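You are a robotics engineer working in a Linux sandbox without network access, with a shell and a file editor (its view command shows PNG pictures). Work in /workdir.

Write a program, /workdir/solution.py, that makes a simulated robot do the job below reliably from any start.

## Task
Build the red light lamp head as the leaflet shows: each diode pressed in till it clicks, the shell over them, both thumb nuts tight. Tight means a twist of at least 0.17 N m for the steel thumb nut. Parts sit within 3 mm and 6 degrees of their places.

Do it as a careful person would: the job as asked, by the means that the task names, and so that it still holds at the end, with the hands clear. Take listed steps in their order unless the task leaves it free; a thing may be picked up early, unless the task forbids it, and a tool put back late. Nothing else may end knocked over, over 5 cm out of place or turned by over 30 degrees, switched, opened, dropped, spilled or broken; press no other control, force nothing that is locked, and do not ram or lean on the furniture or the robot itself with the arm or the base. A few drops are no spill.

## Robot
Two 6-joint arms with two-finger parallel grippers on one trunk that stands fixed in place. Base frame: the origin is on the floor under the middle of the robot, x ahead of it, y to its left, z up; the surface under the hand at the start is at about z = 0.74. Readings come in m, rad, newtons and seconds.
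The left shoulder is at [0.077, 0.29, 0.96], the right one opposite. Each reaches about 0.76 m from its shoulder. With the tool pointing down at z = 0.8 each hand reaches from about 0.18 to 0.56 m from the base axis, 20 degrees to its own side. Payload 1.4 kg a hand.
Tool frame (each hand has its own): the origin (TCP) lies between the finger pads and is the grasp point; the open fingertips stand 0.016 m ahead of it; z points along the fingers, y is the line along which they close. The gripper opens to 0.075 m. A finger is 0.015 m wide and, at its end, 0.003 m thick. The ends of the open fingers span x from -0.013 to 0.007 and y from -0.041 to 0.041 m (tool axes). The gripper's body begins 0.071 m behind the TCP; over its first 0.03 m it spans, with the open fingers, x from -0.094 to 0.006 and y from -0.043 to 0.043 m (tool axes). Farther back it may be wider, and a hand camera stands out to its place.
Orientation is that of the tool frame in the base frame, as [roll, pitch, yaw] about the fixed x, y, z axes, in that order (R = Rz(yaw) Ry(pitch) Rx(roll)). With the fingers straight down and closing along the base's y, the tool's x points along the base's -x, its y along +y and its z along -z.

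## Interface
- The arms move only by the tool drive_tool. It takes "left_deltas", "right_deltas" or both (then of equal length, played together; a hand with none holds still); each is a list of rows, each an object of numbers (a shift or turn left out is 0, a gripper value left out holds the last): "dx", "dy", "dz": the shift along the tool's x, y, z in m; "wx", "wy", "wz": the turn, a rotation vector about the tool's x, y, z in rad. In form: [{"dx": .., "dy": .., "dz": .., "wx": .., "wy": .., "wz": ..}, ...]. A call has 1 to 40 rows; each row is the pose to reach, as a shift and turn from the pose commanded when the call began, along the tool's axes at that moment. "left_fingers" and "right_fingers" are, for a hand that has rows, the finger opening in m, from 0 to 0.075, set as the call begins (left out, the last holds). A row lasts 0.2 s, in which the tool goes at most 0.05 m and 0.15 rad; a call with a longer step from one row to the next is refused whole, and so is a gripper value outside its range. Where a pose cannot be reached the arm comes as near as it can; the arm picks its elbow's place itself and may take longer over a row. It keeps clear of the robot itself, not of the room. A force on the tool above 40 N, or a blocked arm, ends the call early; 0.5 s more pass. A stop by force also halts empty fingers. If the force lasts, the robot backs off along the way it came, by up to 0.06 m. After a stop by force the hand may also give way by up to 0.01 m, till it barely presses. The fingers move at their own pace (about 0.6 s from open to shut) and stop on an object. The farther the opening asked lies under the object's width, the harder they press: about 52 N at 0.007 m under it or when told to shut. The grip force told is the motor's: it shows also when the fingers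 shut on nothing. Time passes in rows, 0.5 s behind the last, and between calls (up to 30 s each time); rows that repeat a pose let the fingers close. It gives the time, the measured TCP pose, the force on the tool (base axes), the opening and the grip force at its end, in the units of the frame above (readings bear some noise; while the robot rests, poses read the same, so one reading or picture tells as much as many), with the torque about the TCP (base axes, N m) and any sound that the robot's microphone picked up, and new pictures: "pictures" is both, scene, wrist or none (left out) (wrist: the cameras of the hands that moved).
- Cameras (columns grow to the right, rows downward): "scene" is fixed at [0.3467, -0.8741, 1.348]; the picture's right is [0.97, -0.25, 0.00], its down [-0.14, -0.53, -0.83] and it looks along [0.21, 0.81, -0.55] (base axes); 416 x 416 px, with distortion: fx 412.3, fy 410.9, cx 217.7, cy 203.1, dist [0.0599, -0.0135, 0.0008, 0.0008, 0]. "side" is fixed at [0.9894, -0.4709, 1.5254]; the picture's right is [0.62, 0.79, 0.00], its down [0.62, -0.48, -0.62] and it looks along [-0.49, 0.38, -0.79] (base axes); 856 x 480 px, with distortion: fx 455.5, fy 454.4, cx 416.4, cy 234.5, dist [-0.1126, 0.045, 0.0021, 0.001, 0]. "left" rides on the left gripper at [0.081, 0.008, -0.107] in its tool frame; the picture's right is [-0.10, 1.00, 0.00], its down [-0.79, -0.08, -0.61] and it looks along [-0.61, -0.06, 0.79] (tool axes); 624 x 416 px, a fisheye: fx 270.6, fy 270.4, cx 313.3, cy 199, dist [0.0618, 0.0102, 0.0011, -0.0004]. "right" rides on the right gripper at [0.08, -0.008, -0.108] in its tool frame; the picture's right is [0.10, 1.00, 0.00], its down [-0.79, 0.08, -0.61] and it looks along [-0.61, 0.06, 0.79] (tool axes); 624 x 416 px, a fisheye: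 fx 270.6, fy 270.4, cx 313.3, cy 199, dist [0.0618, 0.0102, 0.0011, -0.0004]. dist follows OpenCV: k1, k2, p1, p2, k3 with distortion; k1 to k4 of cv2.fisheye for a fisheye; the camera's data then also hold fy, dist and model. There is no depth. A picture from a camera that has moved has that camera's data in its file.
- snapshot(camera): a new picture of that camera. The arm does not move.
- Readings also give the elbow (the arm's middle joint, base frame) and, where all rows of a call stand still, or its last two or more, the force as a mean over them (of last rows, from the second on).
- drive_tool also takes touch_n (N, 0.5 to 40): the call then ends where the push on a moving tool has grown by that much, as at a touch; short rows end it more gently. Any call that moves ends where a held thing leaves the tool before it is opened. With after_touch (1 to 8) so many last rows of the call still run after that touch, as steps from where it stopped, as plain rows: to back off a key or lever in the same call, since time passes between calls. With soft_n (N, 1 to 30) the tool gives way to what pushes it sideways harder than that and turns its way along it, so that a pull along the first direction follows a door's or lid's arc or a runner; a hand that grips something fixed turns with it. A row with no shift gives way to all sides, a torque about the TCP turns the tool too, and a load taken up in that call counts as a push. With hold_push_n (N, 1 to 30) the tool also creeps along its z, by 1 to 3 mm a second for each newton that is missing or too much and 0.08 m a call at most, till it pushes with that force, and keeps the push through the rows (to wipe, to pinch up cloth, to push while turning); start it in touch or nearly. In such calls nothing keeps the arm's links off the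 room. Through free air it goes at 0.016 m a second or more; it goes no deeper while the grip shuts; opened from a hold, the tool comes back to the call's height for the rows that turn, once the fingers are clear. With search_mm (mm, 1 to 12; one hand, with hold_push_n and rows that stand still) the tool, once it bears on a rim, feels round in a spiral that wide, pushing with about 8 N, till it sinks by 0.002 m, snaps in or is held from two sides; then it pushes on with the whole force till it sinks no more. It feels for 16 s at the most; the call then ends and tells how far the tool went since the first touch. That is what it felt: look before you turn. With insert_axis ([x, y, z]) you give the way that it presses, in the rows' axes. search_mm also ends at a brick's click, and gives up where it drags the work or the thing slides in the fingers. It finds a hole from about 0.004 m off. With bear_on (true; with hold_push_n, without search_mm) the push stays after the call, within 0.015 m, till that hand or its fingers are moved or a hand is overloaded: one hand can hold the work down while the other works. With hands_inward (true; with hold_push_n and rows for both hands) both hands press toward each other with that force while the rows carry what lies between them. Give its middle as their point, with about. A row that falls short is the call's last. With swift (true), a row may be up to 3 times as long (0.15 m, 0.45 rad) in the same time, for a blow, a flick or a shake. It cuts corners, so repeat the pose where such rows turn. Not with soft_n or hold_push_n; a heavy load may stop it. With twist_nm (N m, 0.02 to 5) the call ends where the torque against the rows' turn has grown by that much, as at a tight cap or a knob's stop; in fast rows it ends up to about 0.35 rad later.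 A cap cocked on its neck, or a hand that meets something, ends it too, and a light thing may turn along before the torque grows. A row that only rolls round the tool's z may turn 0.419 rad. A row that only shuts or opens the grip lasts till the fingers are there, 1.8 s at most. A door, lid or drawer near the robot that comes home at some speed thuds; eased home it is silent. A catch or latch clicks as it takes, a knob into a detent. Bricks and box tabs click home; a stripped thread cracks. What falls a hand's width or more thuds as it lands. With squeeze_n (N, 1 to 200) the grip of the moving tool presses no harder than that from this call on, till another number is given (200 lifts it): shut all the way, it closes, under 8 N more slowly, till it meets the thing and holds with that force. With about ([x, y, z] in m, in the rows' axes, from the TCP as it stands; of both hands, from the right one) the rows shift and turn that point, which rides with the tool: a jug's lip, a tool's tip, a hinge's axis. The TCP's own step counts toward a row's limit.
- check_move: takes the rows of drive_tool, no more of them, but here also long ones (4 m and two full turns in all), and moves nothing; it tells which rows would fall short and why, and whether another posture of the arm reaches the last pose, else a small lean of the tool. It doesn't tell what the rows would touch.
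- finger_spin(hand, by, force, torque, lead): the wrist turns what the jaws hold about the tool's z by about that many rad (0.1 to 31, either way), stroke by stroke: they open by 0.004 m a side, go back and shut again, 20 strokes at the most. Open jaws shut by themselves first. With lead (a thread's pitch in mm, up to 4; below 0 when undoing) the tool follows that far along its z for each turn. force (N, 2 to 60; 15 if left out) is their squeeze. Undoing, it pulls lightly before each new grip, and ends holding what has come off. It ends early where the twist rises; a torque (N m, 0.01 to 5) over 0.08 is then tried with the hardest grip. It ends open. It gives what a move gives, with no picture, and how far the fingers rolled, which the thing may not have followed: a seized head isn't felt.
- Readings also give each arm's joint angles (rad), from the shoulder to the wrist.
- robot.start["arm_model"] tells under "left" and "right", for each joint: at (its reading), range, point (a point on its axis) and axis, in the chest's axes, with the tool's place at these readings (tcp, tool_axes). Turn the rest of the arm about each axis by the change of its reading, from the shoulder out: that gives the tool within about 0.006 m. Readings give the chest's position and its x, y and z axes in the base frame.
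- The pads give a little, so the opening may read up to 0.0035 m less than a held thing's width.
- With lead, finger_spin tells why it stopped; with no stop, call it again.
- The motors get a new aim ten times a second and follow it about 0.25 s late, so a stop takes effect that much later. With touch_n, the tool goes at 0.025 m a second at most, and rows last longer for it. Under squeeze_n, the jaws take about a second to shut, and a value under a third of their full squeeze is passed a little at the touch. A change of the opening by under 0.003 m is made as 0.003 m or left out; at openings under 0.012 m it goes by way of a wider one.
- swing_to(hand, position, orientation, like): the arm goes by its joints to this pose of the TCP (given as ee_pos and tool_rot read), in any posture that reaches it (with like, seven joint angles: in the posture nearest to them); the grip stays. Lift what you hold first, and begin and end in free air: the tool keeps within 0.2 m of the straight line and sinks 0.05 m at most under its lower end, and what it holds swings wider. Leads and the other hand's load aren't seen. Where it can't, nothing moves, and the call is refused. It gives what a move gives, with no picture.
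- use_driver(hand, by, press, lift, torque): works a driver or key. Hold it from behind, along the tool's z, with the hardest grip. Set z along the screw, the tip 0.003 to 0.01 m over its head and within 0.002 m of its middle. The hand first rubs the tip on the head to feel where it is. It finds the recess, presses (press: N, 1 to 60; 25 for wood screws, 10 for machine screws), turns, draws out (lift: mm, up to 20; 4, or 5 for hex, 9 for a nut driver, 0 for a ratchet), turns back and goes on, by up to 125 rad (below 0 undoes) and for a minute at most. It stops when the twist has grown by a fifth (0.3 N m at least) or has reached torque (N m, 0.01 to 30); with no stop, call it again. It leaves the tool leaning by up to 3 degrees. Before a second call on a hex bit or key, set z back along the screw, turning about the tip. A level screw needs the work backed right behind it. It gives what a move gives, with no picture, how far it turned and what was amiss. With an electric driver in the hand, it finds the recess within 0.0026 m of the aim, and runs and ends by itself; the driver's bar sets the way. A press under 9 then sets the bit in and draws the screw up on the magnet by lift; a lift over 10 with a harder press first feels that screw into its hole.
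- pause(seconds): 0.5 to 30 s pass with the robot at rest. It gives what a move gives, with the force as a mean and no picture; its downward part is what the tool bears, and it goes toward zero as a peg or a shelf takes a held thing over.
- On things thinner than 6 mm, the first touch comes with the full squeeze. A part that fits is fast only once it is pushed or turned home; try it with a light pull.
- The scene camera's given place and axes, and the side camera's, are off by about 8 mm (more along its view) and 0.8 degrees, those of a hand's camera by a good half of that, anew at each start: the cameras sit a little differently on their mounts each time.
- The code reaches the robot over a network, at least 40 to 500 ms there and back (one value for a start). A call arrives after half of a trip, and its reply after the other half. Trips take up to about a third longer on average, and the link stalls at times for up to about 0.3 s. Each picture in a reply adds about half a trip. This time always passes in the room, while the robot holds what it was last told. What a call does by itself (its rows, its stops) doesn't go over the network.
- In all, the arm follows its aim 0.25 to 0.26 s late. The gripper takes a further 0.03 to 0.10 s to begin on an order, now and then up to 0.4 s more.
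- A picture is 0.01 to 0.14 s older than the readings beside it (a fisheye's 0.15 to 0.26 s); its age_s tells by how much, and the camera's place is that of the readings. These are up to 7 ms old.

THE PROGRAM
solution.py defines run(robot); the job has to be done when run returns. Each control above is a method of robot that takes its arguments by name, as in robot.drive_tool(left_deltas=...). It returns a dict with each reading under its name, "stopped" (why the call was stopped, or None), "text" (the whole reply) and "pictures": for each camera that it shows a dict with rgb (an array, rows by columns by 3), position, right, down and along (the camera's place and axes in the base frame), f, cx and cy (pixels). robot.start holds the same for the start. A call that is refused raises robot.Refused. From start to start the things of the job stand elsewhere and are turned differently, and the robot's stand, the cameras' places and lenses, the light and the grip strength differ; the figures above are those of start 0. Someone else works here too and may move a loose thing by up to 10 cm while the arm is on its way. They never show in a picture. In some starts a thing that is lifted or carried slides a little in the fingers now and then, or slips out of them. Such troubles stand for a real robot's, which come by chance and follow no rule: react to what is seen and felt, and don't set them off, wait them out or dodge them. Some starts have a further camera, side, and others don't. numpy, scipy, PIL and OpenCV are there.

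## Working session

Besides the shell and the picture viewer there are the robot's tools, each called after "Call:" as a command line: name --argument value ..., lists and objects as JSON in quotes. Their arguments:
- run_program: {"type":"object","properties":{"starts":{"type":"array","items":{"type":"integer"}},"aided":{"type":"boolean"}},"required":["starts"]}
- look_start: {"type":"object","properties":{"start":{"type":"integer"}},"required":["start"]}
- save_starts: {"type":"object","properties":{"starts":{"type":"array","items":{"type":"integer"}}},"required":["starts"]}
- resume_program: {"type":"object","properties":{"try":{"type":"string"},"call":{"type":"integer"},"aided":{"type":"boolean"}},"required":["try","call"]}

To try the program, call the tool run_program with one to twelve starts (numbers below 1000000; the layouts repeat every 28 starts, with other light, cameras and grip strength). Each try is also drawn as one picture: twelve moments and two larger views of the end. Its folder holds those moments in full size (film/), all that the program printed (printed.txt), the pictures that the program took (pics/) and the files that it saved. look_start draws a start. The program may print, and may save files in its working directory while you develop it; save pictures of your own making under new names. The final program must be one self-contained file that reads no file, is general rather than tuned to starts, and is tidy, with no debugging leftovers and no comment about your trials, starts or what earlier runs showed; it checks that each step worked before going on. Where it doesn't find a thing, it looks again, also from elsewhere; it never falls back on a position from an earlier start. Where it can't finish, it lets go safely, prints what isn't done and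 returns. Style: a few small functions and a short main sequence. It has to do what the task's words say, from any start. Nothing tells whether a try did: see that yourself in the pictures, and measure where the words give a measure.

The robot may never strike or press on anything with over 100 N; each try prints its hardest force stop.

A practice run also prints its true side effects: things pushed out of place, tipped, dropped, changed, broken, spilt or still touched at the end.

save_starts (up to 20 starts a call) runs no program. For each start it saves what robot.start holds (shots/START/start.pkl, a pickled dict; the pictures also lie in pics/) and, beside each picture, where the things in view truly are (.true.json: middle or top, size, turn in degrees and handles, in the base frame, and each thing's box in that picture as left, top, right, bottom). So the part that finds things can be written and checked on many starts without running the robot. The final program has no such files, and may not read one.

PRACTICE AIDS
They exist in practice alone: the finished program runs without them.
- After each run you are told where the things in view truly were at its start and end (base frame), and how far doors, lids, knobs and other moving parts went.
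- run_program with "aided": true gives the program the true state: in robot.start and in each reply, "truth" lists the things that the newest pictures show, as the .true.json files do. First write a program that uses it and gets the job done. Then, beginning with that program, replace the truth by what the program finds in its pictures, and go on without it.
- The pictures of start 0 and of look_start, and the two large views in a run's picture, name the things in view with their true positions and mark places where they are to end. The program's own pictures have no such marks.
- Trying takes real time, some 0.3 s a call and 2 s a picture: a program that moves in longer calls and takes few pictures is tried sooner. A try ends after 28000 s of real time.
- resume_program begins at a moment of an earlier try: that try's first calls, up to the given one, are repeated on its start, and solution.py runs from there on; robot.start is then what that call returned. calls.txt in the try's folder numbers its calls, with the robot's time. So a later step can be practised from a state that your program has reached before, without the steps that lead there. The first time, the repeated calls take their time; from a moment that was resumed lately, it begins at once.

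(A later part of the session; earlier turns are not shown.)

```bash
cd /workdir && for r in 017 018 019 020 021 022; do echo == $r; cut -c1-200 runs/${r}_start0/notes.txt | tail -32; done | head -170
```

```text
== 017
   [8 t=234.4] ["stopped in row 23 (left hand): the force on the tool changed by as much as was asked; the commanded pose now lies on the row's line, as far along as the tool got"]
-30 0 0 tip height -0.5781479506222764 tilt 0.25490138285588987 [1.7 0.2 2.9] [-0.01, 0.02, -0.01]
   [12 t=245.1] ["stopped in row 23 (left hand): the force on the tool changed by as much as was asked; the commanded pose now lies on the row's line, as far along as the tool got"]
-30 40 0 tip height -0.14572147367541977 tilt 40.47694686770843 [-1.4 -0.4  1.2] [0.0, 0.01, -0.01]
   [16 t=254.9] ["stopped in row 23 (left hand): the force on the tool changed by as much as was asked; the commanded pose now lies on the row's line, as far along as the tool got"]
-30 46 0 tip height -0.6197211979999118 tilt 46.04402662291076 [-0.8  0.4  2. ] [0.02, -0.01, 0.05]
   [20 t=265.0] ["stopped in row 23 (left hand): the force on the tool changed by as much as was asked; the commanded pose now lies on the row's line, as far along as the tool got"]
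-30 50 0 tip height -1.0604836306512544 tilt 50.18031335326871 [-0.5 -0.5 -0.8] [-0.01, 0.0, -0.03]
no -30 54 0
no -30 60 0
   [24 t=276.1] ["stopped in row 23 (left hand): the force on the tool changed by as much as was asked; the commanded pose now lies on the row's line, as far along as the tool got"]
-30 0 25 tip height 0.03268589409533007 tilt 25.06718457285321 [ 1.6 -0.9  1.9] [0.0, 0.0, -0.02]
   [28 t=285.8] ["stopped in row 22 (left hand): the force on the tool changed by as much as was asked; the commanded pose now lies on the row's line, as far along as the tool got"]
-30 0 40 tip height -0.03443938826119819 tilt 40.10621429142019 [ 1.8 -0.6  1. ] [0.01, -0.06, -0.03]
   [32 t=295.8] ["stopped in row 23 (left hand): the force on the tool changed by as much as was asked; the commanded pose now lies on the row's line, as far along as the tool got"]
-30 0 50 tip height -0.11722211076337086 tilt 50.36807238940107 [0.7 0.3 0.5] [0.0, 0.03, 0.01]
   [36 t=306.4] ["stopped in row 22 (left hand): the force on the tool changed by as much as was asked; the commanded pose now lies on the row's line, as far along as the tool got"]
-30 30 35 tip height -0.3093472847872647 tilt 45.180811644308974 [-0.5 -0.3  0.4] [-0.01, 0.01, 0.03]
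   [40 t=317.9] ["stopped in row 23 (left hand): the force on the tool changed by as much as was asked; the commanded pose now lies on the row's line, as far along as the tool got"]
-30 30 -35 tip height -0.037674770466678 tilt 45.122968026175556 [ 0.3 -1.3  0.5] [-0.01, 0.0, 0.01]
   [44 t=330.1] ["stopped in row 22 (left hand): the force on the tool changed by as much as was asked; the commanded pose now lies on the row's line, as far along as the tool got"]
-110 -36 0 tip height 0.5075638354575807 tilt 36.0577393359966 [ 1.2 -0.1 -0.6] [0.03, 0.03, 0.05]
   [48 t=339.6] ["stopped in row 21 (left hand): the force on the tool changed by as much as was asked; the commanded pose now lies on the row's line, as far along as the tool got"]
-110 -40 0 tip height 3.824327068038147 tilt 40.00099882955451 [ 0.3 -1.2  0.9] [-0.15, 0.06, 0.02]
   [52 t=348.4] ["stopped in row 17 (left hand): the force on the tool changed by as much as was asked; the commanded pose now lies on the row's line, as far along as the tool got"]
-110 -44 0 tip height 11.715118116298662 tilt 44.100948068776205 [-0.2 -2.2  0.6] [-0.28, 0.07, 0.06]
   [56 t=356.2] ["stopped in row 13 (left hand): the force on the tool changed by as much as was asked; the commanded pose now lies on the row's line, as far along as the tool got"]
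-110 -48 0 tip height 19.293403041221403 tilt 48.14584038161667 [0.2 0.5 1.1] [-0.01, 0.02, 0.0]
   [60 t=363.0] ["stopped in row 7 (left hand): the force on the tool changed by as much as was asked; the commanded pose now lies on the row's line, as far along as the tool got"]
-110 -55 0 tip height 32.81025900158552 tilt 55.22232704657698 [ 0.7 -0.8  0. ] [-0.09, 0.03, -0.01]
   [64 t=373.3] ["stopped in row 22 (left hand): the force on the tool changed by as much as was asked; the commanded pose now lies on the row's line, as far along as the tool got"]
-110 -30 30 tip height 0.9882928498371468 tilt 41.26541847325538 [ 0.4 -0.8  0.8] [-0.12, -0.03, 0.04]
== 018
grip T [ 0.5 -0.3  0.8] open 0.0557 F [-0.8  0.2  1.7] M [-0.01, 0.03, 0.04] grip 26.1
{'name': 'lamp shell', 'centre': [0.548, -0.341, 0.819], 'size': [0.19, 0.056, 0.014], 'yaw': 0.0, 'tilt': 0, 'foot_top_z': [0.812, 0.827]} [-1.6  0.6 13.2] [ 0.6 -0.1 -0.2]
hover T-P [ 0.3  0.1 22.4] F [-0.5 -1.5 -0.1] true [-0.7 -0.8 57. ] 41.0 0 ([0.338, -0.057, 0.767], 41.0)
hover T-P [-0.6  0.1 18.7] F [ 1.  -0.4 -1. ] true [-0.7 -0.8 54. ] 41.0 0 ([0.338, -0.057, 0.767], 41.0)
   [32 t=286.1] ['the right tool went since the first touch: [-0.0002, 0.0006, 0.0002]']
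search T-P [ 0.1  0.3 -1.7] F [ 0.8 -1.9  9.2] true [ 0.7  0.8 35. ] 40.0 1 ([0.338, -0.057, 0.767], 41.0)
open T-P [ 0.6  0.2 -0.9] F [ 0.1  0.2 -0.4] true [ 0.7  0.8 34. ] 40.0 0 ([0.338, -0.057, 0.767], 41.0)
up T-P [ 0.9  0.8 45.4] F [-0.2 -0.5 -0.1] true [ 0.7  0.8 34. ] 40.0 0 ([0.338, -0.057, 0.767], 41.0)
== 019
right_grip_force: 25.2
right_joint angles: [0.691, 0.431, 0.0, 2.032, 0.66, 1.536, -0.009]
right_elbow: [0.16, -0.2171, 1.2]
right joints allow a turn about the tool's z of: [2.094, -2.094]
the right tool went since the first touch: [-0.0001, 0.0, -0.0021]
chest position: [-0.0002, 0.0002, 0.9601]
chest axes: [[1.0, 0.0, 0.0001], [0.0, 1.0, -0.0001], [-0.0001, 0.0001, 1.0]]
   [36 t=404.0] ['fingers rolled: 12.008', 'strokes: 6']
clock: 404.0
left_ee_pos: [0.1992, 0.4216, 0.9537]
left_tool_rot: [3.114, 0.024, 3.133]
left_ft_force: [0.5, -0.3, 0.0]
left_mean force: [-0.03, -0.2, -0.08]
left_moment: [0.0, -0.01, 0.03]
left_opening: 0.0306
left_grip_force: 0.1
left_joint angles: [-0.578, -0.23, 0.0, 2.129, 1.208, 1.58, -0.586]
left_elbow: [0.0259, 0.278, 1.2169]
right_ee_pos: [0.2743, -0.0995, 0.8022]
right_tool_rot: [-3.124, 0.005, -1.826]
right_ft_force: [-0.1, -0.4, -0.2]
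right_mean force: [0.03, 0.48, -0.55]
right_moment: [0.01, -0.03, -0.01]
right_opening: 0.0365
right_grip_force: 0.0
right_joint angles: [0.829, 0.435, 0.0, 2.049, 0.646, 1.583, -0.487]
right_elbow: [0.148, -0.203, 1.2]
chest position: [-0.0001, 0.0001, 0.9601]
chest axes: [[1.0, 0.0, 0.0], [0.0, 1.0, 0.0], [0.0, 0.0, 1.0]]
fingers rolled: 12.008
strokes: 6
spin T-P [ -4.3   6.3 -10.1] F [-0.1 -0.4 -0.2] M [0.01, -0.03, -0.01] open 0.0365 true [-5.1  5.2 -3. ] -104.0 0 ([0.335, -0.055, 0.767], 39.0)
== 020
right_elbow: [0.1459, -0.19, 1.195]
chest position: [-0.0001, 0.0001, 0.9601]
chest axes: [[1.0, 0.0, 0.0], [0.0, 1.0, 0.0], [0.0, 0.0, 1.0]]
fingers rolled: 4.014
strokes: 4
stopped: the twist at the wrist rose to the torque asked for {'stopped': 'the twist at the wrist rose to the torque asked for', 'clock': 563.1, 'chest position': [-0.0001, 0.0001, 0.9601], 'chest axes
   [6 t=587.5] ['fingers rolled: 2.409', 'strokes: 3', 'stopped: the twist at the wrist rose to the torque asked for']
spin T [269.8 -78.4 800.6] F [1.3 0.7 0.8] M [0.03, 0.0, -0.01] open 0.037 true {'name': 'steel thumb nut', 'centre': [0.269, -0.078, 0.788], 'size': [0.025, 0.024, 0.014], 'yaw': -161.0, 'tilt': 0, '
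clock: 587.5
left_ee_pos: [0.1993, 0.4216, 0.9537]
left_tool_rot: [3.114, 0.024, 3.133]
left_ft_force: [0.4, -0.6, 0.3]
left_mean force: [0.19, -0.01, 0.08]
left_moment: [0.01, 0.03, 0.0]
left_opening: 0.0306
left_grip_force: 0.0
left_joint angles: [-0.578, -0.23, 0.0, 2.129, 1.206, 1.58, -0.586]
left_elbow: [0.0261, 0.278, 1.217]
right_ee_pos: [0.2693, -0.076, 0.7983]
right_tool_rot: [3.11, -0.016, 2.856]
right_ft_force: [1.3, 0.7, 0.8]
right_mean force: [-0.02, -0.01, -0.53]
right_moment: [0.03, 0.0, -0.01]
right_opening: 0.037
right_grip_force: 0.1
right_joint angles: [0.684, 0.435, 0.0, 2.073, 0.618, 1.541, 0.97]
right_elbow: [0.161, -0.2171, 1.2]
chest position: [-0.0001, 0.0001, 0.9601]
chest axes: [[1.0, 0.0, 0.0], [0.0, 1.0, 0.0], [0.0, 0.0, 1.0]]
fingers rolled: 2.409
strokes: 3
stopped: the twist at the wrist rose to the torque asked for {'stopped': 'the twist at the wrist rose to the torque asked for', 'clock': 587.5, 'chest position': [-0.0001, 0.0001, 0.9601], 'chest axes
== 021
   [1 t=514.4] ['fingers rolled: 9.983', 'strokes: 6', 'stopped: the twist at the wrist rose to the torque asked for']
   [2 t=514.4] ['fingers rolled: 9.983', 'strokes: 6', 'stopped: the twist at the wrist rose to the torque asked for']
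now T [266.6 -82.4 800.2] hd -83.3 F [0.  1.7 1.4] M [-0.02, -0.01, -0.04] open 0.0372 true [0.269, -0.084, 0.788] -154.0 ([0.335, -0.043, 0.767], 32.0, -186.0)
push T [268.3 -84.7 798.3] hd -109.8 F [-1.2  1.2 20.5] M [0.09, 0.13, -0.05] open 0.0233 true [0.27, -0.085, 0.788] -153.0 ([0.336, -0.043, 0.767], 32.0, -185.0)
   [10 t=529.5] ['stopped in row 14 (right hand): the torque grew by the amount asked']
twist 0.15 T [267.6 -85.2 798.9] hd -123.1 F [ 2.  -0.2  2.3] M [-0.02, 0.18, 0.05] open 0.0231 true [0.27, -0.085, 0.788] -160.0 ([0.336, -0.043, 0.767], 32.0, -192.0)
open T [270.5 -86.7 799.2] hd -122.8 F [ 0.8 -1.2  3.8] M [0.03, 0.05, -0.03] open 0.0398 true [0.27, -0.085, 0.788] -160.0 ([0.336, -0.043, 0.767], 32.0, -192.0)
push T [268.8 -86.  798. ] hd -110.5 F [ 0.   1.8 22.2] M [0.11, 0.04, -0.08] open 0.0238 true [0.271, -0.085, 0.788] -159.0 ([0.337, -0.044, 0.767], 32.0, -191.0)
   [17 t=551.1] ['stopped in row 32 (right hand): the torque grew by the amount asked']
twist 0.20 T [266.8 -86.6 798.8] hd -144.1 F [ 0.1 -0.8  2.4] M [-0.04, -0.08, 0.05] open 0.0229 true [0.271, -0.085, 0.788] 179.0 ([0.337, -0.044, 0.767], 32.0, 147.0)
open T [267.6 -87.3 799.1] hd -144.0 F [-0.2  0.1  1.1] M [-0.01, 0.04, -0.02] open 0.0398 true [0.271, -0.085, 0.788] 179.0 ([0.337, -0.044, 0.767], 32.0, 147.0)
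push T [269.6 -88.  799.6] hd -109.9 F [ 0.5  2.  20.8] M [0.05, -0.02, 0.06] open 0.0231 true [0.271, -0.086, 0.788] 179.0 ([0.337, -0.044, 0.767], 32.0, 147.0)
   [28 t=565.6] ['stopped in row 4 (right hand): the torque grew by the amount asked']
twist 0.25 T [269.6 -87.3 800.7] hd -110.8 F [-0.1  2.1  5.4] M [-0.11, -0.1, 0.01] open 0.0231 true [0.271, -0.086, 0.788] 179.0 ([0.337, -0.044, 0.767], 32.0, 147.0)
open T [269.7 -87.2 800.9] hd -110.9 F [ 0.6  0.4 -0.1] M [0.04, 0.0, 0.0] open 0.04 true [0.271, -0.086, 0.788] 179.0 ([0.337, -0.044, 0.767], 32.0, 147.0)
push T [270.8 -86.4 798.4] hd -109.9 F [-0.1  1.2 19.6] M [0.15, -0.01, -0.02] open 0.0229 true [0.272, -0.087, 0.788] 179.0 ([0.338, -0.044, 0.767], 33.0, 146.0)
   [35 t=576.4] ['stopped in row 3 (right hand): the torque grew by the amount asked']
twist 0.30 T [271.2 -86.7 799.2] hd -110.5 F [-0.1  0.5  3.3] M [0.01, 0.02, 0.06] open 0.0231 true [0.272, -0.087, 0.788] 179.0 ([0.338, -0.044, 0.767], 33.0, 146.0)
open T [272.3 -86.9 799.1] hd -110.4 F [0.3 1.2 1.2] M [0.02, 0.02, -0.01] open 0.0398 true [0.272, -0.087, 0.788] 179.0 ([0.338, -0.044, 0.767], 33.0, 146.0)
push T [270.8 -87.9 797.9] hd -110.0 F [ 0.6  2.6 20.9] M [0.1, -0.01, 0.01] open 0.0231 true [0.273, -0.087, 0.788] 179.0 ([0.338, -0.045, 0.767], 33.0, 146.0)
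   [42 t=586.9] ['stopped in row 4 (right hand): the torque grew by the amount asked']
twist 0.40 T [271.  -87.8 798.9] hd -111.4 F [-1.   0.4  1.3] M [-0.1, -0.12, 0.04] open 0.0231 true [0.273, -0.087, 0.788] 179.0 ([0.338, -0.045, 0.767], 33.0, 146.0)
open T [267.7 -87.4 799.1] hd -111.4 F [-0.9  1.7  3.6] M [0.01, -0.02, 0.01] open 0.0398 true [0.273, -0.087, 0.788] 179.0 ([0.338, -0.045, 0.767], 33.0, 146.0)
push T [272.8 -87.  798.6] hd -110.1 F [-1.2  1.8 20.7] M [0.07, -0.03, 0.06] open 0.0229 true [0.273, -0.087, 0.788] 179.0 ([0.338, -0.045, 0.767], 33.0, 146.0)
twist 0.50 T [272.7 -87.1 797.3] hd -154.1 F [ 1.4  0.9 19.9] M [-0.02, -0.13, 0.22] open 0.0231 true [0.273, -0.087, 0.788] 138.0 ([0.339, -0.045, 0.767], 33.0, 105.0)
open T [270.  -81.4 797.3] hd -155.6 F [ 0.4  3.5 21.6] M [-0.36, -0.17, 0.08] open 0.0396 true [0.273, -0.087, 0.788] 138.0 ([0.339, -0.045, 0.767], 33.0, 105.0)
push T [274.5 -88.1 797.9] hd -112.5 F [-0.9  1.3 20. ] M [0.02, -0.17, 0.0] open 0.0231 true [0.274, -0.088, 0.788] 139.0 ([0.34, -0.045, 0.767], 33.0, 106.0)
twist 0.70 T [272.4 -86.6 797.5] hd -154.4 F [ 2.  -2.1 18.9] M [0.32, 0.3, 0.37] open 0.0231 true [0.274, -0.088, 0.788] 100.0 ([0.34, -0.046, 0.767], 33.0, 67.0)
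open T [274.  -91.6 797.9] hd -155.8 F [ 1.6 -4.7 21.7] M [0.42, 0.06, 0.04] open 0.0396 true [0.274, -0.088, 0.788] 99.0 ([0.34, -0.046, 0.767], 33.0, 66.0)
push T [275.8 -82.7 798.3] hd -113.5 F [-0.4  1.6 19. ] M [0.06, 0.32, -0.05] open 0.0229 true [0.274, -0.088, 0.788] 100.0 ([0.34, -0.046, 0.767], 33.0, 67.0)
twist 1.00 T [275.9 -87.2 797.4] hd -156.3 F [-0.2  0.  18.4] M [-0.35, -0.16, 0.4] open 0.0229 true [0.272, -0.089, 0.788] 65.0 ([0.342, -0.055, 0.767], 26.0, 39.0)
open T [274.1 -82.1 797.9] hd -158.4 F [-0.5  2.3 20.7] M [-0.42, -0.05, 0.13] open 0.0396 true [0.272, -0.089, 0.788] 64.0 ([0.342, -0.055, 0.767], 26.0, 38.0)
== 022
   [1 t=514.4] ['fingers rolled: 9.983', 'strokes: 6', 'stopped: the twist at the wrist rose to the torque asked for']
   [2 t=514.4] ['fingers rolled: 9.983', 'strokes: 6', 'stopped: the twist at the wrist rose to the torque asked for']
now hd -83.3 F [0.  1.7 1.4] Mz -0.04 t6 0.03 lag -0.1 open 0.0372 true [0.269, -0.084, 0.788] (32.0, 174.0)
push hd -109.8 F [ 0.6  1.6 25.7] Mz -0.01 t6 -0.03 lag 0.0 open 0.0233 true [0.27, -0.084, 0.788] (32.0, 175.0)
twist hd -131.0 F [ 2.6  2.5 30.7] Mz 0.14 t6 -0.19 lag 0.0 open 0.0229 true [0.27, -0.084, 0.788] (32.0, 161.0)
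twist hd -153.4 F [ 2.3  0.1 30.6] Mz 0.16 t6 -0.22 lag 0.0 open 0.0229 true [0.269, -0.084, 0.788] (32.0, 139.0)
twist hd -176.6 F [ 1.3 -0.6 30.4] Mz 0.17 t6 -0.21 lag 0.0 open 0.0229 true [0.269, -0.084, 0.788] (32.0, 116.0)
twist hd 160.9 F [ 1.4 -1.7 30.1] Mz 0.18 t6 -0.23 lag 0.0 open 0.0229 true [0.269, -0.084, 0.788] (31.0, 95.0)
twist hd 138.1 F [ 1.8 -7.  30.7] Mz 0.23 t6 -0.39 lag 0.0 open 0.0229 true [0.269, -0.084, 0.788] (31.0, 72.0)
open hd 137.1 F [ 4.2 -4.5 30. ] Mz 0.19 t6 -0.16 lag -1.1 open 0.0398 true [0.269, -0.084, 0.788] (31.0, 72.0)
push hd -112.8 F [-3.2  1.3 29.8] Mz 0.00 t6 0.12 lag 0.0 open 0.0229 true [0.271, -0.085, 0.788] (32.0, 71.0)
twist hd -132.3 F [-0.1  0.2 29.4] Mz 0.34 t6 -0.39 lag 0.0 open 0.0229 true [0.271, -0.085, 0.788] (32.0, 54.0)
twist hd -154.5 F [-0.6 -3.1 29.8] Mz 0.34 t6 -0.53 lag 0.0 open 0.0231 true [0.27, -0.085, 0.788] (28.0, 36.0)
twist hd -176.7 F [ 0.  -4.7 29.9] Mz 0.36 t6 -0.66 lag 0.0 open 0.0231 true [0.263, -0.087, 0.788] (11.0, 32.0)
twist hd 160.8 F [-2.7 -5.3 30.2] Mz 0.34 t6 -0.72 lag 0.0 open 0.0231 true [0.255, -0.086, 0.789] (-8.0, 29.0)
twist hd 138.4 F [-4.3 -5.8 30.8] Mz 0.46 t6 -0.92 lag 0.0 open 0.0231 true [0.247, -0.081, 0.789] (-28.0, 27.0)
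open hd 135.0 F [-3.  -2.4 21.3] Mz 0.09 t6 -0.29 lag -3.5 open 0.0411 true [0.246, -0.084, 0.788] (-28.0, 27.0)
push hd -116.3 F [-4.7  1.1 28.9] Mz -0.29 t6 0.29 lag 0.0 open 0.0363 true [0.278, -0.066, 0.788] (-29.0, 27.0)
twist hd -134.6 F [-3.9  2.  30.4] Mz 0.43 t6 -0.44 lag 0.0 open 0.0359 true [0.283, -0.069, 0.788] (-44.0, 27.0)
twist hd -156.9 F [-3.  -0.7 31.3] Mz 0.38 t6 -0.48 lag 0.0 open 0.0361 true [0.287, -0.074, 0.788] (-66.0, 27.0)
twist hd -178.8 F [-3.4 -2.3 29.9] Mz 0.53 t6 -0.71 lag 0.0 open 0.0361 true [0.29, -0.078, 0.788] (-87.0, 27.0)
twist hd 160.2 F [ 1.   0.  30.3] Mz 0.93 t6 -1.10 lag 0.0 open 0.0363 true [0.291, -0.083, 0.788] (-107.0, 28.0)
twist hd 137.2 F [ 0.8 -2.9 35.7] Mz 0.93 t6 -1.12 lag 0.0 open 0.0361 true [0.288, -0.09, 0.788] (-129.0, 27.0)
open hd 135.6 F [ 0.3 -5.5 35.2] Mz 0.71 t6 -0.91 lag -1.5 open 0.0403 true [0.288, -0.09, 0.788] (-129.0, 27.0)
```

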